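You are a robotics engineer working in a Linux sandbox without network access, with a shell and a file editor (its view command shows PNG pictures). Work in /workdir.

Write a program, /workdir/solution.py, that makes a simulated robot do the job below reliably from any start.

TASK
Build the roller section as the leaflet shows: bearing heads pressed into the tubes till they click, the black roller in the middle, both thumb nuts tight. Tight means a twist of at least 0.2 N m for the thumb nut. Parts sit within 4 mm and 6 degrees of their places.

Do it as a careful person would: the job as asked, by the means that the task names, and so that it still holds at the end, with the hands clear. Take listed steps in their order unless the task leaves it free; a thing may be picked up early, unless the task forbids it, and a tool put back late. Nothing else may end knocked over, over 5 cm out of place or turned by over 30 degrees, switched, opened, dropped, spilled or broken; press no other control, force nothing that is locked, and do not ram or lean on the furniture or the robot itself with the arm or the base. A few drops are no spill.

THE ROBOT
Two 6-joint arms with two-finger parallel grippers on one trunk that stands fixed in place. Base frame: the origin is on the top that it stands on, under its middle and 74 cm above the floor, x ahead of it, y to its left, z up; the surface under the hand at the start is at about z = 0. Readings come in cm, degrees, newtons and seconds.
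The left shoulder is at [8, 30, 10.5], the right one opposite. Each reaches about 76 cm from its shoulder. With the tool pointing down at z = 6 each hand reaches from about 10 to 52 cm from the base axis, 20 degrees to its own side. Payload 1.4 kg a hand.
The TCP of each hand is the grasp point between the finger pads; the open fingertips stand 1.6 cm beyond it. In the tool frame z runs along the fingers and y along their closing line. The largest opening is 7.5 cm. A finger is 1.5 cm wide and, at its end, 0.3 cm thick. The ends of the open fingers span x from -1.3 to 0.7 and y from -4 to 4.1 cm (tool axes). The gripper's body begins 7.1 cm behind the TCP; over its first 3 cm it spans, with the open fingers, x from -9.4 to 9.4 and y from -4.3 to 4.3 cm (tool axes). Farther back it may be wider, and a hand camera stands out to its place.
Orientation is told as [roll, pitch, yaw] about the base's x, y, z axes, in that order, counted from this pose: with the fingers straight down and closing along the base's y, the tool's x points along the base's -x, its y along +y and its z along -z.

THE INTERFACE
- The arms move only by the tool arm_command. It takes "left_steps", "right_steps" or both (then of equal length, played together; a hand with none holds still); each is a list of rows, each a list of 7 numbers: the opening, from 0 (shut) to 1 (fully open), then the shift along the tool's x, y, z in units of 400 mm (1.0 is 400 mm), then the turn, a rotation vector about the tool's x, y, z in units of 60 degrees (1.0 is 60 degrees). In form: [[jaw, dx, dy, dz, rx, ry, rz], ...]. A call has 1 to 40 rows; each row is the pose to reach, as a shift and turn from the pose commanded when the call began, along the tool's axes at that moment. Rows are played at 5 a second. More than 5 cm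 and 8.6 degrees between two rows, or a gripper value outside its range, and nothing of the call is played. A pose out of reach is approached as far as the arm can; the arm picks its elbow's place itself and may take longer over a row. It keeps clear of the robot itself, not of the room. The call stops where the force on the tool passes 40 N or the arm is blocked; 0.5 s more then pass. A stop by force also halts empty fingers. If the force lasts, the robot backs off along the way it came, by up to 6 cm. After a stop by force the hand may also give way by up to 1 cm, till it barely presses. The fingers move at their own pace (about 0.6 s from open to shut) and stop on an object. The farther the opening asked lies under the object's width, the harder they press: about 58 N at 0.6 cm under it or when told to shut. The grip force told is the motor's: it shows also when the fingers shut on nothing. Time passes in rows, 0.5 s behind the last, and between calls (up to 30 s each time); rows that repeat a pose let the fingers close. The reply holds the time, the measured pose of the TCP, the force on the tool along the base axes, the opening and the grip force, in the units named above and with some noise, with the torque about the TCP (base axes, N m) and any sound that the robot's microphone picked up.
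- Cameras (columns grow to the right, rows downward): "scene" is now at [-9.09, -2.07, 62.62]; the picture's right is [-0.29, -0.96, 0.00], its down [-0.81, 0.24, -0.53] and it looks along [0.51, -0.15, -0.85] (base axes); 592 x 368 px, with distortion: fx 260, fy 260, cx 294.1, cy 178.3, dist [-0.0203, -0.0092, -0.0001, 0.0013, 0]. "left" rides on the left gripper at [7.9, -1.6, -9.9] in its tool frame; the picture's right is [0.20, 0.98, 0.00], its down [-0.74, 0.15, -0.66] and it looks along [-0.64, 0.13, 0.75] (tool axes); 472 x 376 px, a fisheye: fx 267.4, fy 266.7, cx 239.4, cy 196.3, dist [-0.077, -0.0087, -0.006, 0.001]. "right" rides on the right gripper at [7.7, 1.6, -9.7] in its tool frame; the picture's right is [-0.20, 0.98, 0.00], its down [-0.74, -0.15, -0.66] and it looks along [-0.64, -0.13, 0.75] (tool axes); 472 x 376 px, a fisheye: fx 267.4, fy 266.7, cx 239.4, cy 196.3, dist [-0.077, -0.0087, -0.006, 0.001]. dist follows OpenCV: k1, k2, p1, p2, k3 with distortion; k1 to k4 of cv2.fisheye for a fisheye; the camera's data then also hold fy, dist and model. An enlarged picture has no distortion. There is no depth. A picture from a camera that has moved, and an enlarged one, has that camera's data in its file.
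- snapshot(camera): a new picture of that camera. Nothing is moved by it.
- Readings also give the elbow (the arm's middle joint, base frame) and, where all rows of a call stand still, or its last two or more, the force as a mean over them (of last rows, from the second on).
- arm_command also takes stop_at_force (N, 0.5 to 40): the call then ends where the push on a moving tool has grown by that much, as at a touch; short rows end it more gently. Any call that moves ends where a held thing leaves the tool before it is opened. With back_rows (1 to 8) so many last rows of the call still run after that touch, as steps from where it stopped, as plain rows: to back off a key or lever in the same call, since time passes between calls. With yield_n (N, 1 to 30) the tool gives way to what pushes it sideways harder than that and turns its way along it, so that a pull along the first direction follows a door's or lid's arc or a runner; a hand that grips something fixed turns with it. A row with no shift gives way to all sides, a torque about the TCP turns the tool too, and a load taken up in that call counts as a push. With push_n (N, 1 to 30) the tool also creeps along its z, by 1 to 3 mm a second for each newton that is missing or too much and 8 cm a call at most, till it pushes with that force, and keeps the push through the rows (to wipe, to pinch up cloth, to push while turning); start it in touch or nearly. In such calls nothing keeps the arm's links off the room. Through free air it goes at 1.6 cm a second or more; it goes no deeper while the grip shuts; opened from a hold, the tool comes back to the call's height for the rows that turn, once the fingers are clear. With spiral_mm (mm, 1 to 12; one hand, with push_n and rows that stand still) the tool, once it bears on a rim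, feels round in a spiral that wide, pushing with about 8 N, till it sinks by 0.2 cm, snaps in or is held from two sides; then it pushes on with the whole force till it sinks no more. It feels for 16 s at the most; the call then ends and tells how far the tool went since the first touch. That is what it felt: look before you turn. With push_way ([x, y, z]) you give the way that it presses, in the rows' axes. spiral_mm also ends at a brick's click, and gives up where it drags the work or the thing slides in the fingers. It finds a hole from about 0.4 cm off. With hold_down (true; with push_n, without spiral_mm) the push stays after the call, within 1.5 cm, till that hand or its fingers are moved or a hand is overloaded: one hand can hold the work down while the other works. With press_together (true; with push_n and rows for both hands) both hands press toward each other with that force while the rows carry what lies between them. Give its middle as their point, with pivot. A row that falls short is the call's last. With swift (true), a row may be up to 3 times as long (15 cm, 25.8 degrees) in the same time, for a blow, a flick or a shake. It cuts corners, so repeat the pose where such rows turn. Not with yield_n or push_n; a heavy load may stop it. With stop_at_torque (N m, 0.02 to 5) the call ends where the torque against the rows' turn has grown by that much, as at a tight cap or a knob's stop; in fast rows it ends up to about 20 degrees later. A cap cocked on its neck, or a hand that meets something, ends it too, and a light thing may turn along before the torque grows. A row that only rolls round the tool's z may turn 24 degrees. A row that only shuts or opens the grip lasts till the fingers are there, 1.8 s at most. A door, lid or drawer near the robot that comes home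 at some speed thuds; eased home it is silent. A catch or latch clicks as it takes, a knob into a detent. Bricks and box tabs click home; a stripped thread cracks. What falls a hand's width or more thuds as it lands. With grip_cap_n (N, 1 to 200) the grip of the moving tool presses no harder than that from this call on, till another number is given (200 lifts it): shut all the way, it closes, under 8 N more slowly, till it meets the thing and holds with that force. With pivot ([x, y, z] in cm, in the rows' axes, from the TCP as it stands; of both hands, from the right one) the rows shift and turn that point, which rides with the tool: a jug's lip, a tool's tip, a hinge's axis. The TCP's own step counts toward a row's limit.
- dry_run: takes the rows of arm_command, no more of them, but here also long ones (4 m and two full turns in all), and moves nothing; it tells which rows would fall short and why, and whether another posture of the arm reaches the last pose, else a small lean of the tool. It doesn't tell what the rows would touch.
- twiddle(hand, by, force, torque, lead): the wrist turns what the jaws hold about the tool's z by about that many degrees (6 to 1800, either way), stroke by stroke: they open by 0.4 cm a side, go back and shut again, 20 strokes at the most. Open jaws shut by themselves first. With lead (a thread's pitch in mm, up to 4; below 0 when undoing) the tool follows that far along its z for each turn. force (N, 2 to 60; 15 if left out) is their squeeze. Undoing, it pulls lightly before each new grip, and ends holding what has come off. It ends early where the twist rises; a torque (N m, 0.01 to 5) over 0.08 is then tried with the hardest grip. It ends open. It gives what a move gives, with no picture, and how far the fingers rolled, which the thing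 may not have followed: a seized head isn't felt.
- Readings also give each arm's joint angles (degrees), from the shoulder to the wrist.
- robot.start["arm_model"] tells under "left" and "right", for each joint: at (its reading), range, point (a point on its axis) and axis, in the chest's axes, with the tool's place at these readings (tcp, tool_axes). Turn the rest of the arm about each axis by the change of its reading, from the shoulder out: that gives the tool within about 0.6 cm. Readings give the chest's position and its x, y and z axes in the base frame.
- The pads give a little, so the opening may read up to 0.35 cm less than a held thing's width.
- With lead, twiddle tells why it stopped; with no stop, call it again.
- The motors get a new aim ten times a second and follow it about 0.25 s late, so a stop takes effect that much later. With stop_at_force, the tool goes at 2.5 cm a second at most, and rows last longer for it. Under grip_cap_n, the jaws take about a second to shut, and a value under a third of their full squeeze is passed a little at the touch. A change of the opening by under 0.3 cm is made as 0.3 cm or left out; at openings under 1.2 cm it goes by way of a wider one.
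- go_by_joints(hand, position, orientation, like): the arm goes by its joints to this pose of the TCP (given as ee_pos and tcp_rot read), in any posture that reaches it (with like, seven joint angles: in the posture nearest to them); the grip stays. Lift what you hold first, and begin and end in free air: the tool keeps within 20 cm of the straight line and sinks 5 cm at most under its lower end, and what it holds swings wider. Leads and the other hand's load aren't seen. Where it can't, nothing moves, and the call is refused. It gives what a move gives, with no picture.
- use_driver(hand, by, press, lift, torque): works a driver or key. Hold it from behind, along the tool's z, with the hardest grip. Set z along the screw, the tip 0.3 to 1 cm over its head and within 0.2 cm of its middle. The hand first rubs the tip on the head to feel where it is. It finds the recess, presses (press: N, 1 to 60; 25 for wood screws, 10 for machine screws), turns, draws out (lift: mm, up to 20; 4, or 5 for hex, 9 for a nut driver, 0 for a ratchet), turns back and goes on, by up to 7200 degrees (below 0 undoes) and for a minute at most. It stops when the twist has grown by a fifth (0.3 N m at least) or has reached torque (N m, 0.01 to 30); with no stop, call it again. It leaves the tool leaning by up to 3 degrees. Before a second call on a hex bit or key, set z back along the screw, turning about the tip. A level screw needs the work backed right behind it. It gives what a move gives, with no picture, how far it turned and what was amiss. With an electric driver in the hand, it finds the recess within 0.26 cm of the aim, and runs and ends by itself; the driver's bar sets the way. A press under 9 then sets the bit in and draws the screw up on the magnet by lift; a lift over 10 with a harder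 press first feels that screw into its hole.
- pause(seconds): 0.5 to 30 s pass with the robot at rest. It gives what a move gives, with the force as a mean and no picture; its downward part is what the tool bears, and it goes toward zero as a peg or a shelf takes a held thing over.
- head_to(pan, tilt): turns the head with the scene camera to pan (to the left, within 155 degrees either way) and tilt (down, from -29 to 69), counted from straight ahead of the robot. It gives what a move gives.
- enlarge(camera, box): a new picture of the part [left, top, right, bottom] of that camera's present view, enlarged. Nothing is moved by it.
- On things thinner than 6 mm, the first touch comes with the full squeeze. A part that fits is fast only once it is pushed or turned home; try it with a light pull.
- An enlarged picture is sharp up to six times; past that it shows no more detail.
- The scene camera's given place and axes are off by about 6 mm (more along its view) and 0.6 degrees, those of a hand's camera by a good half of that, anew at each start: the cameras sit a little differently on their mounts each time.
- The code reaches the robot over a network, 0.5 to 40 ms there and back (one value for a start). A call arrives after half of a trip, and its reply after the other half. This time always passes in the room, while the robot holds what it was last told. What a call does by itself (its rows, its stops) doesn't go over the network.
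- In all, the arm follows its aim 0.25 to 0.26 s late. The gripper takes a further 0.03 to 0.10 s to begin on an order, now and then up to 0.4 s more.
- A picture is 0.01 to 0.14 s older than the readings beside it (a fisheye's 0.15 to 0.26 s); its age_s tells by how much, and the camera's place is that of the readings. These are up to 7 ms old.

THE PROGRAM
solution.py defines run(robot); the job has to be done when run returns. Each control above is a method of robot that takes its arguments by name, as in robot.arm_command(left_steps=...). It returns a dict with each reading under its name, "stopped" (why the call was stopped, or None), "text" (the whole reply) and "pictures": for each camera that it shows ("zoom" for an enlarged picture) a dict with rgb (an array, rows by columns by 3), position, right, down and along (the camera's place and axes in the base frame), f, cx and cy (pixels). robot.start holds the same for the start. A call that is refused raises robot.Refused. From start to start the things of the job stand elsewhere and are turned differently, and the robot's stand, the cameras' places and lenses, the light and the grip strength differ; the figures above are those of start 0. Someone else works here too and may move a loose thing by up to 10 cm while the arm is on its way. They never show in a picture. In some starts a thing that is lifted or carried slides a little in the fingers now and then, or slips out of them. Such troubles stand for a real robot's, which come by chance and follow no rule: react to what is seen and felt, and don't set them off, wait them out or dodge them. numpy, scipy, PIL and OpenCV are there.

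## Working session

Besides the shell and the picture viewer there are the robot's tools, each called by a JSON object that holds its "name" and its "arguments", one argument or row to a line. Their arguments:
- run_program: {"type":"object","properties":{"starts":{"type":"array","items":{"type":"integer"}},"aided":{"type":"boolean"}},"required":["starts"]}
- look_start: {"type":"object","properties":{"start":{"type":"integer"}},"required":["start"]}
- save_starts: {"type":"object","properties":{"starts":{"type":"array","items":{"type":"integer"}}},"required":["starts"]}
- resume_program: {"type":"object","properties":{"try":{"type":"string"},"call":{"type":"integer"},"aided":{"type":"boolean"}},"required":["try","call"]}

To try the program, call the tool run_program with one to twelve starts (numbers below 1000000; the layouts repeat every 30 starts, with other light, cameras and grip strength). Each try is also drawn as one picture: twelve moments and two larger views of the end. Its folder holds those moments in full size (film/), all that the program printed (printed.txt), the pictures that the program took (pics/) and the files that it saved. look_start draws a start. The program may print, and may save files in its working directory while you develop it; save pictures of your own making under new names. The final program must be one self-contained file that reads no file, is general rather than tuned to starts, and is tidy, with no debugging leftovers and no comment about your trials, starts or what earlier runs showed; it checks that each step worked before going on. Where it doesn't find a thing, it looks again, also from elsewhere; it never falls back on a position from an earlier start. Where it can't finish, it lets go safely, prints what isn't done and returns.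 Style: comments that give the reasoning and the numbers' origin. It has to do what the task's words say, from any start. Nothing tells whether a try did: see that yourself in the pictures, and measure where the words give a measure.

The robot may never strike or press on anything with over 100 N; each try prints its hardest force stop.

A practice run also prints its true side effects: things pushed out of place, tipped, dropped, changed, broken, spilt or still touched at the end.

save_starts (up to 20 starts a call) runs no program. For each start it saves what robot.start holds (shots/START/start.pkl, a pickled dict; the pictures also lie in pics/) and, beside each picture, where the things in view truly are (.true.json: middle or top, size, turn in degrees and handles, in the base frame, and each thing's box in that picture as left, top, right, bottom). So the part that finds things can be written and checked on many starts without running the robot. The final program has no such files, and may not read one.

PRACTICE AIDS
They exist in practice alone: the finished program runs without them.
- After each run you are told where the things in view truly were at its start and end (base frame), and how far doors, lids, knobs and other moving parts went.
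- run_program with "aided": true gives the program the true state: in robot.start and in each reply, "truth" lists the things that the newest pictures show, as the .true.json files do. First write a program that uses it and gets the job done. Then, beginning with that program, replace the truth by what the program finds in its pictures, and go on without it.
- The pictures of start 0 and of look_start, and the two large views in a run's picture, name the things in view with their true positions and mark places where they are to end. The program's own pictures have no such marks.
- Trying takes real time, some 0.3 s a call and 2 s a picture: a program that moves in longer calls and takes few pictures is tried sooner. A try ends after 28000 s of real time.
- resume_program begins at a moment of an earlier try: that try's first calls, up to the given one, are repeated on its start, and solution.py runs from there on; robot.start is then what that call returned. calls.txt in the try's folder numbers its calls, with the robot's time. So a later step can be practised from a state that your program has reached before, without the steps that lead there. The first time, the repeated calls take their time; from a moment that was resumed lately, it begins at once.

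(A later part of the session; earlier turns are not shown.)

```bash
cd /workdir; cat src/p7_cell.py; cat dev/dbg.py dev/x6.py
```

```text
# ---------------------------------------------------------------- the work place

SURE = .9      # a match of the right thing scores 1 to 1.4, a chance one seldom reaches this


class Cell:
    """The robot, its calibration and what it knows of the things before it."""

    def __init__(self, robot):
        self.robot, self.reply = robot, robot.start
        self.left, self.right = self.arms = [Arm(self, hand) for hand in ('left', 'right')]
        self.things, self.clutter = [], []
        self.fixtures = [Thing(Shape([rod(4.5, (0, 60))], pitch=9), pose())]      # the camera's mast
        self.fixtures += [Thing(Shape([box((-4, 4), (-10.5, 10.5), (0, .8))], pitch=9), arm.read.foot)
                          for arm in self.arms]
        self.scene, self.scene_lens = None, None
        self.moved, self.heard = False, ''

    def call(self, name, **arguments):
        reply = getattr(self.robot, name)(**arguments)
        self.heard += reply.get('heard') or ''
        if 'left_ee_pos' in reply:
            self.reply, self.moved = reply, name != 'pause'
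            for arm in self.arms:
                arm.sense()
        return reply

    def other(self, arm):
        return self.right if arm is self.left else self.left

    def obstacles(self, arm, but=(), with_arm=True):
        things = [thing for thing in self.things + self.fixtures + self.clutter if thing is not arm.held and thing not in but]
        if with_arm:
            balls = self.other(arm).balls()
            things += [Cloud(part) for part in np.split(balls, [2 * len(FINGER), len(arm.true.hand_balls(0))])]
        return things

    def balls(self):
        return np.vstack([arm.balls() for arm in self.arms])

    def aim_head(self):
        self.call('head_to', pan=0, tilt=55)
        picture = self.call('snapshot', camera='scene')['pictures']['scene']
        self.scene, self.scene_lens = camera_pose(picture), Lens(picture)
        return picture

    def survey(self):
        """The whole top, four times enlarged, with both arms out of the way."""
        for arm in self.arms:
            arm.park()
        corners = np.array([(x, y, z) for x in (14, 52) for y in (-60, 48) for z in (0, 6)])
        pixels = self.scene_lens.pixels(carry(inverse(self.scene), corners))
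        left, top = (pixels.min(0) + pixels.max(0)) / 2 - (2 * 142, 88)
        tiles = [self.call('enlarge', camera='scene', box=[u, v, u + 146, v + 92])['pictures']['zoom']
                 for u in range(int(np.clip(left, 0, 20)), 450, 142) for v in (int(top), int(top) + 88)]
        return View(stitched(tiles), self.scene, self.balls())

    def inventory(self):
        """Find what stays put, level the scene camera by it, and find the parts."""
        view, flat = self.survey(), attitudes((0,), 1, rolls=range(0, 180, 3))
        frames = find(view, FRAME, flat, 1, [], spread(.8, (.7, .7, 2)), FEET)
        if not frames or frames[0].score < SURE:
            raise Setback('the frame is not in sight')
        boards = [board for board in find(view, BOARD, flat, 2, frames, spread(.8, (.7, .7, 2)), 0) if board.score > SURE]
        level(view, frames + boards)
        self.scene, self.frame, self.boards = view.T, frames[0], boards
        if self.frame.T[:3, 0] @ (1, -.3, 0) < 0:
            self.frame.T = self.frame.T @ spin(Z, np.pi)        # its x axis is to point away from the left arm
        self.things = frames + boards
        leaning = [spin(Z, yaw * DEG) @ spin(Y, LEAFLET_LEAN * DEG) for yaw in range(-15, 16, 2)]
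        for shape, solid, ways, floor, doubt in ((LEAFLET_FOOT, LEAFLET, leaning, 0, spread((1, 1, .15), (.3, .5, 2))),
                                                 (BLOCK, BLOCK, [pose()], BOARD_TOP, spread((.7, .7, .1), .3))):
            self.things += [Thing(solid, thing.T) for thing in find(view, shape, ways, 1, self.things, doubt, floor)
                            if note(thing.score, thing.T[:3, 3]) or thing.score > .85]
        self.find_parts(view, [BLACK[0]] + 2 * [STEEL[0]] + 2 * [GUIDE] + 6 * [HEAD] + 2 * [NUT])
        self.map_top(view)
        # A tube that lies level on a board has not rolled off, so it lies in its cradle.
        self.cradles = [thing.T for thing in self.things if thing.shape in (STEEL[0], BLACK[0])
                        and abs(thing.T[2, 2]) < .1 and thing.T[2, 3] > TUBE_RADIUS + BOARD_TOP / 2]

    def find_parts(self, view, shapes):
        """Search the survey for parts, one for each entry of shapes."""
        for shape in dict.fromkeys(shapes):
            kind = KINDS[shape]
            for thing in find(view, shape, kind.ways, shapes.count(shape), self.things, kind.doubt):
                note(kind.name, thing.score, thing.middle())
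                if thing.score > SURE:
                    set_down(thing, view.T[:3, 3], self.boards)
                    self.things.append(thing)

    def map_top(self, view):
        """Note where the top is bare, and fill what is neither bare nor known with balls, as low heaps."""
        points = np.dstack([GRID, 0 * GRID[..., 0]])[::2, ::2]
        pixels = view.project(pose(), points)
        bare = view.sample(view.colours['top'], pixels) & view.lens.covers(pixels)
        heaped = ~bare & (points[..., 0] > 12)
        heaped[heaped] = view.shows(pose(), points[heaped], self.things, near=True)
        room, height = (2 * GRID_STEP * cv2.distanceTransform(np.uint8(mask), cv2.DIST_L2, 5)
                        for mask in (cv2.medianBlur(np.uint8(bare), 3), heaped))
        self.bare = np.dstack([points, room])[::4, ::4].reshape(-1, 4)
        heaps = np.dstack([points, np.minimum(height - .5, 6)])[::3, ::3].reshape(-1, 4)
        kept = np.zeros((1, 4))
        for ball in heaps[np.argsort(-heaps[:, 3])][:np.sum(heaps[:, 3] > 1)]:
            if (norm(kept[:, :3] - ball[:3]) - .7 * kept[:, 3]).min() > 0:
                kept = np.vstack([kept, ball])
        self.clutter = [Cloud(kept[side]) for side in (kept[:, 1] > 0, kept[:, 1] <= 0) if side.any()]

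    def calibrate(self, arm, frame, count=8):
        """Find an arm's errors from pictures that its camera takes of the frame, whose pose is known."""
        records, doubt = [], np.diag(ARM_DOUBT ** 2)

        def misplaced(errors, motors, way, seen):
            arm.set_errors(errors)
            q = motors + arm.bend(motors + errors[:6], way)
            return gap(arm.true.forward(q) @ arm.true.mount @ seen, frame.T)

        def residuals(errors):
            weights, *rest = map(np.array, zip(*records))
            return np.r_[errors / ARM_DOUBT, np.einsum('nij,nj->ni', weights, misplaced(errors, *rest)).ravel()]

        for q in self.viewpoints(arm, frame, count):
            arm.travel(q, 3.5)
            view, errors, motors = self.look(arm), arm.errors, arm.motors
            effect = slopes(lambda e: misplaced(e, motors, arm.way, inverse(view.T) @ frame.T), errors)
            cov = 1.5 * effect @ doubt @ effect.T + spread(.15, .3)
            others = [thing for thing in self.things if thing is not frame]
            sight = max((fit(view, FRAME, frame.T, cov, others) for _ in range(3)), key=lambda sight: sight.score)
            sight = fit(view, FRAME, sight.T, spread(1, 3), others, search=False)
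            note('cal', arm.hand, sight.edges, sight.count, gap(sight.T, frame.T))
            if sight.edges > .55:
                # Beyond the fit, the joints' play leaves about 0.04 cm and 0.1 degrees unexplained.
                weight = np.linalg.inv(np.linalg.cholesky(sight.cov + spread(.04, .1)))
                records.append((weight, motors, arm.way, inverse(view.T) @ sight.T))
                solved = least_squares(residuals, errors, loss='soft_l1', x_scale=ARM_DOUBT, max_nfev=12)
                errors, doubt = solved.x, np.linalg.inv(solved.jac.T @ solved.jac)
            arm.set_errors(errors)
        note('errors', arm.hand, errors / np.r_[[DEG] * 6, [1] * 3, [DEG] * 3, [1] * 3, [DEG] * 3], solved.fun[len(errors):].std())
        return records

    def viewpoints(self, arm, frame, count):
        """Postures with the frame in clear view that together tell most about the arm's errors."""
        low, high = (arm.true.limits + (8 * DEG, -8 * DEG)).T
        q = RANDOM.uniform(np.maximum(low, np.array([-90, -20, -60, -70, -60, -110]) * DEG),
                           np.minimum(high, np.array([90, 70, 70, 110, 60, 110]) * DEG), (100000, 6))
        eyes = arm.true.forward(q) @ arm.true.mount
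        toward = eyes[:, :3, 3] - frame.middle()
        keep = (norm(toward) > 18) & (norm(toward) < 36) & (angle(toward, Z) < 58 * DEG)
        q, eyes = q[keep], eyes[keep]
        # The hand fills the picture's lower part; of the frame's corners all but two have to show above it.
        corners = np.array([(x, y, WALL_TOP) for x in (-FRAME_END, -4, 4, FRAME_END) for y in (-WALL_OUT, WALL_OUT)])
        local = carry(inverse(eyes) @ frame.T, corners)
        pixels = arm.lens.pixels(local)
        q = q[(arm.lens.covers(pixels) & (local[..., 2] > 5) & (pixels[..., 1] < 225)).sum(1) >= 6][:400]
        q = q[arm.room(q, self.obstacles(arm), far=5) > 4]
        note('viewpoints', len(q))
        seen = inverse(arm.true.forward(q) @ arm.true.mount) @ frame.T

        def misplaced(errors):
            arm.set_errors(errors)
            return gap(arm.true.forward(q + arm.bend(q, 0)) @ arm.true.mount @ seen, frame.T)

        errors = arm.errors
        effects = slopes(misplaced, errors) * ARM_DOUBT / np.r_[[.06] * 3, [.15 * DEG] * 3][:, None]
        arm.set_errors(errors)
        known, chosen = np.eye(len(errors)), []
        for _ in range(count):
            gains = np.linalg.slogdet(known + np.swapaxes(effects, 1, 2) @ effects)[1]
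            gains[chosen] = 0
            chosen.append(gains.argmax())
            known += effects[chosen[-1]].T @ effects[chosen[-1]]
        tour = [arm.q()]
        while chosen:
            chosen.sort(key=lambda i: -np.abs(q[i] - tour[-1]).max())
            tour.append(q[chosen.pop()])
        return tour[1:]

    def look(self, arm, box=None):
        """A view by the hand's camera, or with no arm the scene's; enlarged if a box is given."""
        name = arm.hand if arm else 'scene'
        if self.moved:
            self.call('pause', seconds=.5)      # a picture is up to 0.26 s old, and the arm 0.25 s late
        if box is None:
            picture = self.call('snapshot', camera=name)['pictures'][name]
        else:
            picture = self.call('enlarge', camera=name, box=[int(c) for c in box])['pictures']['zoom']
        if not arm:
            return View(picture, self.scene, self.balls())
        return View(picture, arm.camera(), self.balls())

    def close_up(self, arm, points, margin=1.3):
        """A view of some points, enlarged as far as they allow."""
        T, lens = (arm.camera(), arm.lens) if arm else (self.scene, self.scene_lens)
        local = carry(inverse(T), points)
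        pixels = lens.pixels(local)
        pixels = pixels[lens.covers(pixels)]
        if not len(pixels):
            raise Setback('what was to be looked at is out of the picture')
        half = (pixels.max(0) - pixels.min(0)) / 2 + margin * lens.focal / norm(local).mean()
        half = np.maximum(half, half.max() * .6)
        corners = np.clip((pixels.max(0) + pixels.min(0)) / 2 + np.outer((-1, 1), np.maximum(half, 35)), 0, lens.size)
        return self.look(arm, None if arm and half.max() > 150 else corners.ravel())
# ---- development only
import pickle as _pk, time as _tm, traceback as _tb
np.set_printoptions(precision=2,suppress=True,linewidth=220)
_out=open('out.txt','w'); _S={'t':0,'n':0,'truth':None,'p':0}; _LOG=[]; _VIEWS=[]; _FITS=[]
def note(*a):
    _out.write(f"[{_S['n']}|{_S['t']:.0f}] "+' '.join(f'{x:.2f}' if isinstance(x,(float,np.floating)) else str(x) for x in a)+'\n'); _out.flush()
class _Proxy:
    def __init__(s,robot): s._r=robot; s.start=robot.start; s.Refused=robot.Refused; _LOG.append(('start',{},_strip(robot.start))); _S['truth']=robot.start.get('truth')
    def __getattr__(s,name):
        def f(**k):
            _S['n']+=1
            try: r=getattr(s._r,name)(**k)
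            except s.Refused as e:
                note('REFUSED',name,str(e)[:300]); _LOG.append((name,k,{'refused':str(e)})); raise
            _S['t']=r.get('time_s',_S['t']); _S['truth']=r.get('truth',_S['truth']); _LOG.append((name,k,_strip(r)))
            ex=[l for l in r['text'].split('\n') if l and not l.startswith(('left_','right_','time_s','chest','head pan')) and 'joints allow a turn' not in l]
            _S['p']+=len(r.get('pictures') or {})
            if name not in('snapshot','enlarge') and ex and not (len(ex)==1 and len(ex[0])<0): note('  >',name,' / '.join(ex)[:400])
            return r
        return f
def _strip(r): return {k:({c:{a:(b.shape if a=='rgb' else b) for a,b in p.items()} for c,p in v.items()} if k=='pictures' else v) for k,v in r.items()}
_vi=View.__init__
def _vinit(s,picture,T,balls=np.zeros((0,4))):
    _vi(s,picture,T,balls); s.id=len(_VIEWS); p=dict(picture)
    if 'position' not in p: cv2.imwrite(f'survey{s.id}.png',p['rgb'][...,::-1]); p['rgb']=f'survey{s.id}.png'
    else: p['rgb']=_S['p']
    _VIEWS.append((p,T,balls.astype(np.float32)))
View.__init__=_vinit
for _k,_l in (('STEEL',STEEL),('BLACK',BLACK)):
    for _i,_s in enumerate(_l): _s.key=f'{_k}[{_i}]'
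for _k in ('FRAME','HEAD','GUIDE','NUT','BOARD','BLOCK','LEAFLET','LEAFLET_FOOT'): globals()[_k].key=_k
def true_of(thing,T=None):
    m=carry(thing.T if T is None else T,thing.shape.middle[None])[0]; n={'steel tube':'steel','black tube':'rubber'}.get(thing.kind.name,thing.kind.name) if thing.kind else 'roller frame'
    c=[t for t in _S['truth'] or [] if n in t['name'] and 'centre' in t]
    return (min(c,key=lambda t:norm(np.array(t['centre'])-m)),m) if c else (None,m)
def true_error(thing,T=None):
    t,m=true_of(thing,T)
    return '' if t is None else f"err{(m-t['centre']).round(2)} t{t['tilt']}"
class _P(_pk.Pickler):
    def persistent_id(s,o):
        if isinstance(o,Shape) and hasattr(o,'key'): return o.key
        if isinstance(o,_Proxy): return 'robot'
def checkpoint(job,label=''):
    r=job.reply; job.reply={k:v for k,v in r.items() if k!='pictures'}; note('CHECKPOINT',label)
    with open(f"ck{_S['n']}.pkl",'wb') as f: _P(f).dump(job)
    job.reply=r
def restore(robot,blob):
    import io,base64,zlib
    class U(_pk.Unpickler):
        def persistent_load(s,k): return robot if k=='robot' else eval(k)
        def find_class(s,m,n): return globals()[n] if isinstance(globals().get(n),type) and not m.startswith(('numpy','scipy')) else super().find_class(m,n)
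    return U(io.BytesIO(zlib.decompress(base64.b64decode(blob)))).load()
import sys as _sys,types as _ty
_m=_sys.modules['_sol']=_ty.ModuleType('_sol')
for _k,_v in list(globals().items()):
    if isinstance(_v,type) and _v.__module__==globals().get('__name__','builtins'): _v.__module__='_sol'; setattr(_m,_k,_v)
def _name(shape):
    return getattr(shape,'key',None) or next((k for k,v in globals().items() if v is shape),None)
_fit=fit
def fit(view,shape,guess,cov,others=(),search=True):
    s=_fit(view,shape,guess,cov,others,search)
    if isinstance(_VIEWS[view.id][0]['rgb'],int): _FITS.append(dict(view=view.id,n=_S['n'],shape=_name(shape),guess=guess,cov=cov,others=[(_name(o.shape),o.T) for o in others],T=s.T,edges=s.edges,colour=s.colour,count=s.count,search=search))
    return s
_EXTRA={}
RESUME=globals().get('RESUME')
_run=run
def run(robot):
    t=_tm.time()
    try: _run(_Proxy(robot))
    except BaseException: note(_tb.format_exc()); print(_tb.format_exc()[-600:])
    finally:
        note('real',_tm.time()-t,'cpu',_tm.process_time()); _pk.dump(dict(log=_LOG,views=_VIEWS,fits=_FITS,extra=_EXTRA),open('dbg.pkl','wb'))
def run(robot):
    c=Job(robot); c.fixtures.append(Thing(Shape([box((52,70),(-60,60),(0,30)),box((15,56),(-60,60),(0,6))],pitch=9),pose()))
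    c.aim_head(); c.inventory(); c.fixtures.pop()
    for a in c.arms:
        c.calibrate(a,c.frame); a.park()
    checkpoint(c,'calibrated')
    for i in range(3): c.make_roller(i)
    for side in (1,-1): c.fit_guide(side); checkpoint(c,'guide')
    for a in c.arms: a.park()
    c.survey(); checkpoint(c,'guides')
```

```bash
cd /workdir; cat src/p8_hands.py
```

```text
# ---------------------------------------------------------------- picking and placing

STAND_OFF = 5       # a hand stops this far before a grasp, looks, and then comes straight
LEEWAY = 1.2        # the fingers open at least this much wider than a thing


def backed(tool, by):
    return tool @ pose(-by * Z)


def strain(q, slack):
    """How awkward postures are: best are joints in mid range and an elbow that is not stretched."""
    cost = (4 * np.maximum(1 - slack / (15 * DEG), 0) + (q[..., 4] / .9) ** 2 + (q[..., 5] / 2.2) ** 2
            + np.maximum(-q[..., 2] / .3 - 1.5, 0))
    return np.where(slack > 4 * DEG, cost, np.inf)


class Goal:
    """Poses, any of which will do for a thing, and the arms that may bring it there from `lift` above.

    `drawback(arm, q, tools)` is a further cost of doing the work in some postures.
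    """

    def __init__(self, poses, arms, lift, drawback=None, in_the_way=(), costs=0):
        self.poses, self.arms, self.lift = poses.reshape(-1, 4, 4), arms, lift
        self.drawback, self.in_the_way = drawback, list(in_the_way)
        self.costs = np.broadcast_to(costs, poses.shape[:-2]).ravel()


class Hands(Cell):
    """Getting things into a hand with a grasp that suits what is to be done, and putting them down."""

    def rate(self, arm, thing, goal, grasps=None):
        """For each grasp, the cost of the best of the goal's poses, and that pose."""
        grasps = grasps or thing.kind.grasps
        tools = goal.poses[:, None] @ grasps.poses
        q = arm.true.backward(tools)
        costs = np.full(q.shape[:2], np.inf)
        rows, columns = np.nonzero(arm.true.slack(q) > 4 * DEG)
        if len(rows):
            tools, q = tools[rows, columns], q[rows, columns]
            back, above = (arm.true.backward(T) for T in (backed(tools, STAND_OFF), shifted(tools, goal.lift * Z)))
            cost = strain(q, np.min([arm.true.slack(each) for each in (q, back, above)], 0)) + goal.costs[rows]
            cost += goal.drawback(arm, q, tools) if goal.drawback else 0
            best = np.argsort(cost)[:min(2500, np.isfinite(cost).sum())]
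            obstacles = self.obstacles(arm, [thing], with_arm=False) + goal.in_the_way
            for width in set(grasps.widths):
                some, room = best[grasps.widths[columns[best]] == width], 1.2
                for postures in (q, back):
                    room = np.minimum(room, arm.room(postures[some], obstacles, width + LEEWAY, far=1.2))
                    some, room = some[room > .1], room[room > .1]
                costs[rows[some], columns[some]] = cost[some] + 3 * (1.2 - room) ** 2
        return costs.min(0) + grasps.costs, goal.poses[costs.argmin(0)]

    def rate_held(self, arm, goal):
        costs, poses = self.rate(arm, arm.held, goal, Grasps([inverse(arm.grip)], [arm.held_width + .15], [0]))
        return costs[0], poses[0]

    def lying(self, thing, T=None):
        return Goal((thing.T if T is None else T) @ thing.kind.turns, self.arms, 3)

    def holder(self, thing):
        return next((arm for arm in self.arms if arm.held is thing), None)

    # Looking closely.

    def sight(self, view, thing, cov):
        others = [other for other in self.things if other is not thing]
        sight = max((fit(view, thing.shape, thing.T, cov, others) for _ in range(2)), key=lambda sight: sight.score)
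        note('  sight', thing.kind.name if thing.kind else 'frame', sight.edges, sight.colour, sight.count,
             gap(sight.T, thing.T)[:3], angle(sight.T[:3, 2], thing.T[:3, 2]) / DEG, true_error(thing, sight.T))
        return sight

    def locate(self, view, thing, cov):
        """Correct a thing's pose by a hand's view; a round thing keeps its turn about its axis."""
        sight = self.sight(view, thing, cov)
        if sight.score < SURE:
            raise Setback(f'the {thing.name} is not where it should be')
        thing.T = sight.T if thing.shape in (FRAME, GUIDE) else nearest_turn(sight.T, thing.T)
        holder = self.holder(thing)
        if holder:
            holder.grip = inverse(holder.tool()) @ thing.T

    def check_grip(self, arm, view=None):
        """See how a thing sits in the fingers: centred between them, but perhaps slid or turned."""
        thing = arm.held
        if arm.width() < arm.held_width - .5:
            raise Setback(f'the {thing.name} has left the fingers')
        lever = np.eye(6)
        lever[:3, 3:] = np.cross(np.eye(3), arm.tool()[:3, 3] - thing.T[:3, 3])     # it turns about the pads
        self.locate(view or self.close_up(arm, thing.skin()), thing,
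                    lever @ spread((.5, .15, .5), (2, 8, 2), arm.tool()) @ lever.T)

    # Single moves.

    def widest(self, arm, tool, width, thing):
        """The widest opening that leaves the fingers room."""
        q, obstacles = arm.true.backward(tool[None]), self.obstacles(arm, [thing])
        openings = np.minimum(width + np.array([2.4, 1.8, LEEWAY]), OPEN)
        return openings[np.argmax([arm.room(q, obstacles, opening, far=.6)[0] for opening in openings])]

    def take(self, arm, thing, grasp, width):
        """From the stand-off, close the fingers on a thing."""
        tool = thing.T @ grasp
        arm.opening = self.widest(arm, tool, width, thing)
        arm.slide(backed(tool, 2.5))
        arm.slide(tool, .15)
        arm.settle(tool, within=.15, tries=3, upright=1)
        off = (inverse(arm.tool()) @ tool)[1, 3]
        arm.jaws(0)
        note('  took', thing.name, arm.width(), width, gap(arm.tool(), tool)[:3])
        if abs(arm.width() + .15 - width) > .4:         # the pads give by 0.1 to 0.2 cm
            self.let_go(arm, thing, width)
            raise Setback(f'the fingers missed the {thing.name}')
        arm.held, arm.held_width, arm.grip = thing, arm.width(), pose(-off * Y) @ inverse(arm.tool()) @ thing.T

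    def let_go(self, arm, thing, width=None):
        """Open and draw back along the fingers."""
        arm.held = None
        arm.relax()
        arm.jaws(self.widest(arm, arm.tool(), width or arm.held_width + .15, thing))
        arm.slide(backed(arm.tool(), STAND_OFF - .5), .2)

    def pick(self, arm, thing, uses):
        """Pick a thing up with the grasp that is best now and, by the costs `uses`, later."""
        grasps, uses = thing.kind.grasps.only(np.isfinite(uses)), uses[np.isfinite(uses)]
        for _ in range(3):
            costs, poses = self.rate(arm, thing, self.lying(thing), grasps)
            best = np.argmin(costs + uses)
            if np.isinf(costs[best]):
                return      # it lies otherwise than was thought, and the way to fetch it is planned anew
            thing.T = planned = poses[best]
            note('pick', arm.hand, thing.name, thing.middle(), costs[best], uses[best], grasps.poses[best][:3, 3], grasps.poses[best][:3, 2])
            arm.opening = min(grasps.widths[best] + 3.5, OPEN)
            self.travel(arm, backed(planned @ grasps.poses[best], STAND_OFF))
            self.locate(self.close_up(arm, thing.skin()), thing, spread(.7, 12 if thing.shape is NUT else 4))
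            cost = self.rate(arm, thing, Goal(thing.T, self.arms, 3), grasps.only([best]))[0][0]
            if cost < costs[best] + 2.5 and norm(gap(thing.T, planned)[:3]) < 1.5:
                self.take(arm, thing, grasps.poses[best], grasps.widths[best])
                arm.slide(shifted(arm.tool(), 3 * Z), .15)
                return self.check_grip(arm)

    def travel(self, arm, tool):
        """Go to a tool pose; the other arm, unless it is at work, first makes way if it is near."""
        q, other = arm.true.backward(tool), self.other(arm)
        if not other.busy and arm.room(q[None], self.obstacles(arm)[-3:], far=12, top=False)[0] < 10:
            other.park()
        arm.travel(q)

    def hover(self, arm, goal):
        """Carry what a hand holds to above the goal's best pose, and return that pose."""
        cost, T = self.rate_held(arm, goal)
        if np.isinf(cost):
            raise Setback(f'the {arm.held.name} cannot be set down as it is held')
        note('hover', arm.hand, arm.held.name, cost, T[:3, 3])
        self.travel(arm, shifted(T, goal.lift * Z) @ inverse(arm.grip))
        return T

    def lower(self, arm, goal):
        """Set what a hand holds down on the top or in a cradle, and keep hold of it."""
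        T = self.hover(arm, goal)
        self.check_grip(arm)
        ends = carry(arm.grip, np.array([arm.held.shape.low, arm.held.shape.high]) * Z)
        arm.settle(shifted(T, .8 * Z) @ inverse(arm.grip), ends, within=.2, tries=3)
        arm.slide(shifted(T, -.25 * Z) @ inverse(arm.grip), .1)       # the top's height is known to about that

    def put_down(self, arm, goal):
        self.lower(arm, goal)
        self.let_go(arm, arm.held)

    def hand_over(self, giver, uses):
        """Pass a thing to the other hand in the air, if that can take it with a grasp of finite `uses`."""
        thing, taker = giver.held, self.other(giver)
        grasps, turns = thing.kind.grasps, thing.kind.turns
        choices = RANDOM.permutation(np.argwhere(np.tile(np.isfinite(uses), (len(turns), 1))))[:900]
        holds = turns[choices[:, 0]] @ grasps.poses[choices[:, 1]]
        fist, room = Cloud(giver.true.hand_balls(giver.width() + LEEWAY / 2)), np.full(len(holds), 1.)
        for i, (hold, width) in enumerate(zip(holds, grasps.widths[choices[:, 1]])):
            balls = taker.true.hand_balls(width + LEEWAY / 2)
            room[i] = min((fist.distance(carry(giver.grip @ hold, balls[:, :3])) - balls[:, 3]).min(), 1)
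        costs = uses[choices[:, 1]] + 4 * (1 - room) ** 2
        keep = np.flatnonzero(room > .25)[np.argsort(costs[room > .25])][:200]
        # The hands meet between the arms, high enough to be clear of all that stands on the top.
        first = RANDOM.uniform(*(giver.true.limits + (15 * DEG, -15 * DEG)).T, (150000, 6))
        tools = giver.true.forward(first)
        near = (np.abs(tools[:, :3, 3] - (27, 0, 19)) < (10, 10, 4)).all(1) & (tools[:, 2, 2] < .2)
        first, things = first[near][:500], tools[near][:500] @ giver.grip
        second = taker.true.backward(things[:, None] @ holds[keep])
        total = strain(first, giver.true.slack(first))[:, None] + strain(second, taker.true.slack(second)) + costs[keep]
        obstacles = self.obstacles(giver, with_arm=False)
        for i, j in zip(*np.unravel_index(np.argsort(total, None)[:min(150, np.isfinite(total).sum())], total.shape)):
            hold, width = holds[keep[j]], grasps.widths[choices[keep[j], 1]]
            mine = np.array([first[i], giver.true.backward(backed(things[i] @ inverse(giver.grip), STAND_OFF))])
            theirs = np.array([second[i, j], taker.true.backward(backed(things[i] @ hold, STAND_OFF))])
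            links = Cloud(giver.true.balls(first[i], 0)[2 * len(FINGER):] + (0, 0, 0, 1))
            if (min(giver.true.slack(mine).min(), taker.true.slack(theirs).min()) > 8 * DEG
                    and giver.room(mine, obstacles, None, thing.shape, giver.grip).min() > 2
                    and taker.room(theirs, obstacles + [links], width).min() > 1):
                break
        else:
            return False
        note('hand over', giver.hand, thing.name, total[i, j], room[keep[j]], first[i] / DEG, second[i, j] / DEG, hold[:3, 3], hold[:3, 2])
        self.travel(giver, giver.true.forward(first[i]))
        self.check_grip(giver)
        giver.busy, taker.opening = True, min(width + 3.5, OPEN)
        self.travel(taker, backed(thing.T @ hold, STAND_OFF))
        self.locate(self.close_up(taker, thing.skin()), thing, spread(.5, 3))
        self.take(taker, thing, hold, width)
        giver.busy, giver.held = False, None
        taker.push(0 * Z, 0 * Z)        # it takes up the weight
        self.let_go(giver, thing)
        self.check_grip(taker)
        return True

    # Choosing the moves.

    def spots(self, room, radii, count):
        """Bare places on the top, best those at the given distances from the left and right arms' feet."""
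        spots = self.bare[self.bare[:, 3] > room, :3]
        for thing in self.things:
            if not self.holder(thing):
                spots = spots[thing.distance(spots + Z) > room]
        costs = sum((norm(spots - arm.true.foot[:3, 3]) - radius) ** 2 for arm, radius in zip(self.arms, radii))
        chosen = []
        for spot in spots[np.argsort(costs)]:
            if len(chosen) < count and all(norm(spot - other) > 3.5 for other in chosen):
                chosen.append(spot)
        return chosen

    def rests(self, thing, uses=None):
        """Where to put a thing down, right way up, so that it can be picked up for a use: costs by arm and grasp."""
        others = [other for other in self.things + self.fixtures + self.clutter if other is not thing]

        def vacant(T):
            skin = carry(T, thing.shape.skin)
            return all(other.distance(skin).min() > (-.4 if other in self.boards else .8) for other in others)

        if thing.shape in (HEAD, NUT):
            places = [(resting(thing.shape, pose(), spot, 0), 0) for spot in self.spots(3.5, (33, 33), 5)]
        else:
            places = [(resting(thing.shape, way, spot, 0), 5) for spot in self.spots(3.5, (33, 33), 3)
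                      for way in attitudes((90,), 90, 180 if thing.shape is GUIDE else 360)]
        if thing.shape in STEEL + BLACK:        # a tube may roll on the bare top, so the cradles come first
            for cradle in self.cradles:
                for flip in FLIPS:
                    places += [(T, 0) for T in cradle @ flip @ pose(np.outer((0, -1.5, 1.5), Z)) if vacant(T)][:1]
        places = [(T, cost) for T, cost in places if vacant(T)]
        costs = np.array([cost + min((self.rate(arm, thing, self.lying(thing, T))[0] + use).min() for arm, use in uses.items())
                          if uses else cost for T, cost in places])
        poses = np.array([T for T, _ in places]).reshape(-1, 4, 4)[np.isfinite(costs)]
        if not len(poses):
            raise Setback(f'there is no place to put the {thing.name}')
        return Goal(poses[:, None] @ thing.kind.turns, self.arms, 3, costs=costs[np.isfinite(costs), None])

    def free(self, arm):
        if arm.held:
            self.put_down(arm, self.rests(arm.held))

    def fetch(self, thing, goal, pick=True):
        """Get a thing into a hand that can bring it to the goal, and return that arm.

        Where no one grasp serves both ends, the thing goes by way of the top or of the other hand.
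        Without `pick` it is only made to lie so that one grasp serves.
        """
        uses = {arm: self.rate(arm, thing, goal)[0] for arm in goal.arms}
        if np.isinf(list(uses.values())).all():
            raise Setback(f'no hand can bring the {thing.name} to its place')
        for _ in range(8):
            holder = self.holder(thing)
            if holder:
                if holder in uses and self.rate_held(holder, goal)[0] < np.min(list(uses.values())) + 8:
                    return holder
                rest, other = self.rests(thing, uses), self.other(holder)
                cost = self.rate_held(holder, rest)[0]
                # A hand-over counts as much as a rest that costs 6 more than the use itself.
                if other in uses and not other.held and cost > uses[other].min() + 6 and self.hand_over(holder, uses[other]):
                    continue
                if np.isfinite(cost):
                    self.put_down(holder, rest)
                    continue
                self.free(other)
                if not self.hand_over(holder, self.rate(other, thing, rest)[0]):
                    raise Setback(f'the {thing.name} cannot be turned')
                continue
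            picks = {arm: self.rate(arm, thing, self.lying(thing))[0] for arm in self.arms}
            later, arm = uses, min(uses, key=lambda arm: (picks[arm] + uses[arm]).min())
            if np.isfinite(picks[arm] + uses[arm]).any() and not pick:
                return arm
            if np.isinf(picks[arm] + uses[arm]).all():
                rest = self.rests(thing, uses)
                later = {arm: np.minimum(self.rate(arm, thing, rest)[0], 20) for arm in self.arms}
                arm = min(later, key=lambda arm: (picks[arm] + later[arm]).min())
            if np.isinf(picks[arm]).all():
                raise Setback(f'no hand can get at the {thing.name}')
            self.free(arm)
            self.pick(arm, thing, later[arm])
        raise Setback(f'the {thing.name} could not be fetched')
```

```bash
cd /workdir; cat src/p9_job.py
```

```text
# ---------------------------------------------------------------- the job

PRESSING_HAND = Shape([rod(2.6, (0, 6)), rod(4, (6, 12)), rod(7, (12, 30))], pitch=9)    # room kept over a tube
ROLLER_HEIGHT = NOTCH_FLOOR + AXLE_RADIUS
GUIDE_TOP = WALL_TOP + 2 * GUIDE_HALF[0]


def heads_in(tube):
    return (STEEL if tube.shape in STEEL else BLACK).index(tube.shape)


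class Job(Hands):

    def line_up(self, arm, base, seat, height, points, doubt):
        """Bring what a hand holds to a height over its seat, a pose in the frame of the thing `base`.

        One picture shows both, so the arm's errors drop out. Returns the seat's pose.
        """
        thing = arm.held
        for _ in range(3):
            around = carry(base.T @ seat, points[:, None] + 2.6 * circle(8)).reshape(-1, 3)
            view = self.close_up(arm, np.vstack([thing.skin(), around]), .8 if base.shape is not FRAME else 6)
            self.check_grip(arm, view)
            self.locate(view, base, doubt)
            T = base.T @ seat if thing.shape is GUIDE else nearest_turn(base.T @ seat, thing.T)
            tool = shifted(T, height * Z) @ inverse(arm.grip)
            far = norm(gap(tool, arm.tool())[:3])
            if far > .6:
                arm.slide(tool, .1)
            arm.settle(tool, carry(arm.grip, points))
            if far < .6:
                break
        return T

    # Rollers.

    def seat_for_head(self, mouth, in_the_way):
        def wrist_load(arm, q, tools):      # the wrist is soft: a push should pass close by its joints
            return norm(arm.true.torques(q, Z, 30 * Z)[:, 3:])

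        return Goal(mouth @ KINDS[HEAD].turns, [self.right], PLUG + .7, wrist_load, in_the_way)

    def plan_press(self, tube):
        """Where the left hand is to stand a tube, open end up, so that the right one can press a head into it."""
        upright = pose((TUBE_END + AXLE_TOP) * Z) @ FLIPS[1:] if heads_in(tube) else pose(TUBE_END * Z) @ FLIPS
        plans = []
        for spot in self.spots(4, (40, 32), 5):
            mouth = pose(spot + upright[0, :3, 3] + TUBE_END * Z)
            stand = Goal(shifted(upright, spot)[:, None] @ tube.kind.turns, [self.left], 2,
                         in_the_way=[Thing(PRESSING_HAND, mouth)])
            costs, poses = self.rate(self.left, tube, stand)
            best = costs.argmin()
            if np.isfinite(costs[best]):
                q = self.left.true.backward(poses[best] @ tube.kind.grasps.poses[best])
                seat = self.seat_for_head(mouth, [Thing(tube.shape, poses[best]),
                                                  Cloud(self.left.true.balls(q, 2 * TUBE_RADIUS) + (0, 0, 0, .5))])
                plans.append((costs[best] + self.rate(self.right, tube, seat, KINDS[HEAD].grasps)[0].min(), stand, seat))
        if not any(np.isfinite(plan[0]) for plan in plans):
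            raise Setback('there is no room to press')
        note('plans', np.array([plan[0] for plan in plans]))
        return min(plans, key=lambda plan: plan[0])[1:]

    def handiest(self, shape, goal):
        """The loose thing of a shape that is in a hand, or else easiest to bring to a goal."""
        things = [thing for thing in self.things if thing.shape is shape and not thing.fitted]
        if not things:
            raise Setback(f'no {KINDS[shape].name} is in sight')
        uses = {arm: np.minimum(self.rate(arm, things[0], goal)[0], 30) for arm in goal.arms}
        return min(things, key=lambda thing: -1 if self.holder(thing) else min(
            (self.rate(arm, thing, self.lying(thing))[0] + use).min() for arm, use in uses.items()))

    def press_head(self, tube):
        left, right = self.arms
        stand, seat = self.plan_press(tube)
        self.fetch(tube, stand, pick=False)
        head = self.handiest(HEAD, seat)
        self.fetch(head, seat)
        self.fetch(tube, stand)
        self.lower(left, stand)
        left.busy = True
        left.push(-3 * Z, left.grip[:3, 3])
        end = FLIPS[int(tube.T[2, 2] < 0)] @ pose(TUBE_END * Z)
        self.hover(right, self.seat_for_head(tube.T @ end, self.obstacles(right)[-3:]))
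        for _ in range(4):
            T = self.line_up(right, tube, end, PLUG + .3, -PLUG * Z[None], spread(.4, 1))
            right.slide(shifted(T, .2 * Z) @ inverse(right.grip), .07)
            note('  entered', (inverse(T) @ head.T)[:3, 3])
            if head.T[2, 3] - T[2, 3] < .55 and self.click_home(right):
                break
            right.slide(shifted(T, (PLUG + .7) * Z) @ inverse(right.grip), .1)
        else:
            raise Setback('the head does not click home')
        self.things.remove(head)
        tube.T, tube.shape = tube.T @ end @ pose(-TUBE_END * Z), (STEEL if tube.shape in STEEL else BLACK)[heads_in(tube) + 1]
        left.grip = inverse(left.tool()) @ tube.T
        self.let_go(right, tube)
        left.busy = False
        right.park()
        left.slide(shifted(left.tool(), 2 * Z), .15)
        self.check_grip(left)

    def click_home(self, arm):
        """Push harder by steps till the click is heard; the robot stops by itself at 40 N."""
        self.heard = ''
        for force in (10, 18, 24, 29, 33, 37):
            stop = arm.push(-force * Z, arm.grip[:3, 3])
            note('  push', force, arm.held.T[:3, 3], self.reply[arm.hand + '_contact_force'], self.heard)
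            if 'snap' in self.heard or stop:
                break
        return 'snap' in self.heard

    def slot(self, index):
        """The pose of a roller in the frame; they are counted from the end that is farther from the robot."""
        return pose((NOTCH_PITCH * (1 - index), 0, ROLLER_HEIGHT), 90 * DEG * X)

    def lay_roller(self, roller, index):
        goal = Goal((self.frame.T @ self.slot(index) @ FLIPS)[:, None] @ roller.kind.turns, self.arms, 2.6)
        arm = self.fetch(roller, goal)
        T = self.hover(arm, goal)
        seat = self.slot(index) @ FLIPS[int(T[:3, 2] @ (self.frame.T @ self.slot(index))[:3, 2] < 0)]
        axles = np.outer((-WALL_IN, WALL_IN), Z)
        for _ in range(4):
            # The hubs, of radius 1.2, stay just over the walls while it is lined up.
            T = self.line_up(arm, self.frame, seat, WALL_TOP + 1.2 + .2 - ROLLER_HEIGHT, axles, FRAME_DOUBT)
            arm.slide(shifted(T, -.3 * Z) @ inverse(arm.grip), .06)
            view = self.look(arm)
            self.check_grip(arm, view)
            self.locate(view, self.frame, FRAME_DOUBT)
            off = carry(roller.T, axles) - carry(self.frame.T @ seat, axles)
            note('  laid', off.ravel())
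            if norm(off).max() < .5:
                break
            arm.slide(shifted(T, 2.6 * Z) @ inverse(arm.grip), .1)
        else:
            raise Setback('the roller does not sink into its notches')
        self.let_go(arm, roller)
        roller.fitted, roller.T = True, self.frame.T @ seat

    # Guides and nuts.

    def fit_guide(self, side):
        stud = side * STUD
        seats = pose(stud * Y + (WALL_TOP + GUIDE_HALF[0]) * Z, 90 * DEG * Y) @ (FLIPS[:, None] @ KINDS[GUIDE].turns).reshape(-1, 4, 4)

        def off_stud(arm, q, tools):        # held at the stud's hole, that hole is steered best
            return .3 * norm(tools[:, :2, 3] - carry(self.frame.T, stud[None])[0, :2])

        goal = Goal(self.frame.T @ seats, self.arms, STUD_TOP - WALL_TOP + .8, off_stud)
        guide = self.handiest(GUIDE, goal)
        arm = self.fetch(guide, goal)
        seat = inverse(self.frame.T) @ self.hover(arm, goal)
        hole, pin = carry(inverse(seat), np.array([stud, stud * (-1, 1, 1)]) + WALL_TOP * Z)
        for _ in range(6):
            T = self.line_up(arm, self.frame, seat, STUD_TOP - WALL_TOP + .25, np.array([hole, hole, hole, pin]), FRAME_DOUBT)
            arm.slide(shifted(T, (PIN_TOP - WALL_TOP + .4) * Z) @ inverse(arm.grip), .06)
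            note('  on stud', guide.T[:3, 3] - T[:3, 3], carry(guide.T, np.array([hole, pin])) - carry(T, np.array([hole, pin])))
            if carry(guide.T, hole[None])[0, 2] < STUD_TOP - 1:
                arm.settle(shifted(T, (PIN_TOP - WALL_TOP + .3) * Z) @ inverse(arm.grip), carry(arm.grip, np.array([hole, pin])))
                arm.slide(shifted(T, -.3 * Z) @ inverse(arm.grip), .06)
                view = self.look(arm)
                self.check_grip(arm, view)
                self.locate(view, self.frame, FRAME_DOUBT)
                off = carry(guide.T, np.array([hole, pin])) - carry(self.frame.T @ seat, np.array([hole, pin]))
                note('  guide', off.ravel())
                if norm(off).max() < .5:
                    break
            arm.slide(shifted(T, goal.lift * Z) @ inverse(arm.grip), .1)
        else:
            raise Setback('the guide does not go over its stud and pin')
        self.let_go(arm, guide)
        guide.fitted, guide.T = True, self.frame.T @ seat

    def start_nut(self, side):
        seat = pose(side * STUD + STUD_TOP * Z)
        goal = Goal(self.frame.T @ seat @ KINDS[NUT].turns, self.arms, 1.,
                    lambda arm, q, tools: 12 * angle(tools[:, :3, 2], -Z))
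        nut = self.handiest(NUT, goal)
        arm = self.fetch(nut, goal)
        self.hover(arm, goal)
        T = self.line_up(arm, self.frame, seat, .25, np.zeros((1, 3)), FRAME_DOUBT)
        return arm, nut, T

    def prepare(self):
        self.aim_head()
        self.inventory()
        for arm in self.arms:
            self.calibrate(arm, self.frame)
            arm.park()

    def make_roller(self, index):
        shapes = BLACK if index == 1 else STEEL
        tube = max((thing for thing in self.things if thing.shape in shapes and not thing.fitted),
                   key=lambda tube: (heads_in(tube), -tube.T[0, 3]))
        while heads_in(tube) < 2:
            self.press_head(tube)
            checkpoint(self, f'pressed {index}')
        self.lay_roller(tube, index)
        checkpoint(self, f'laid {index}')


FRAME_DOUBT = spread(.35, (.5, .5, 1))
```

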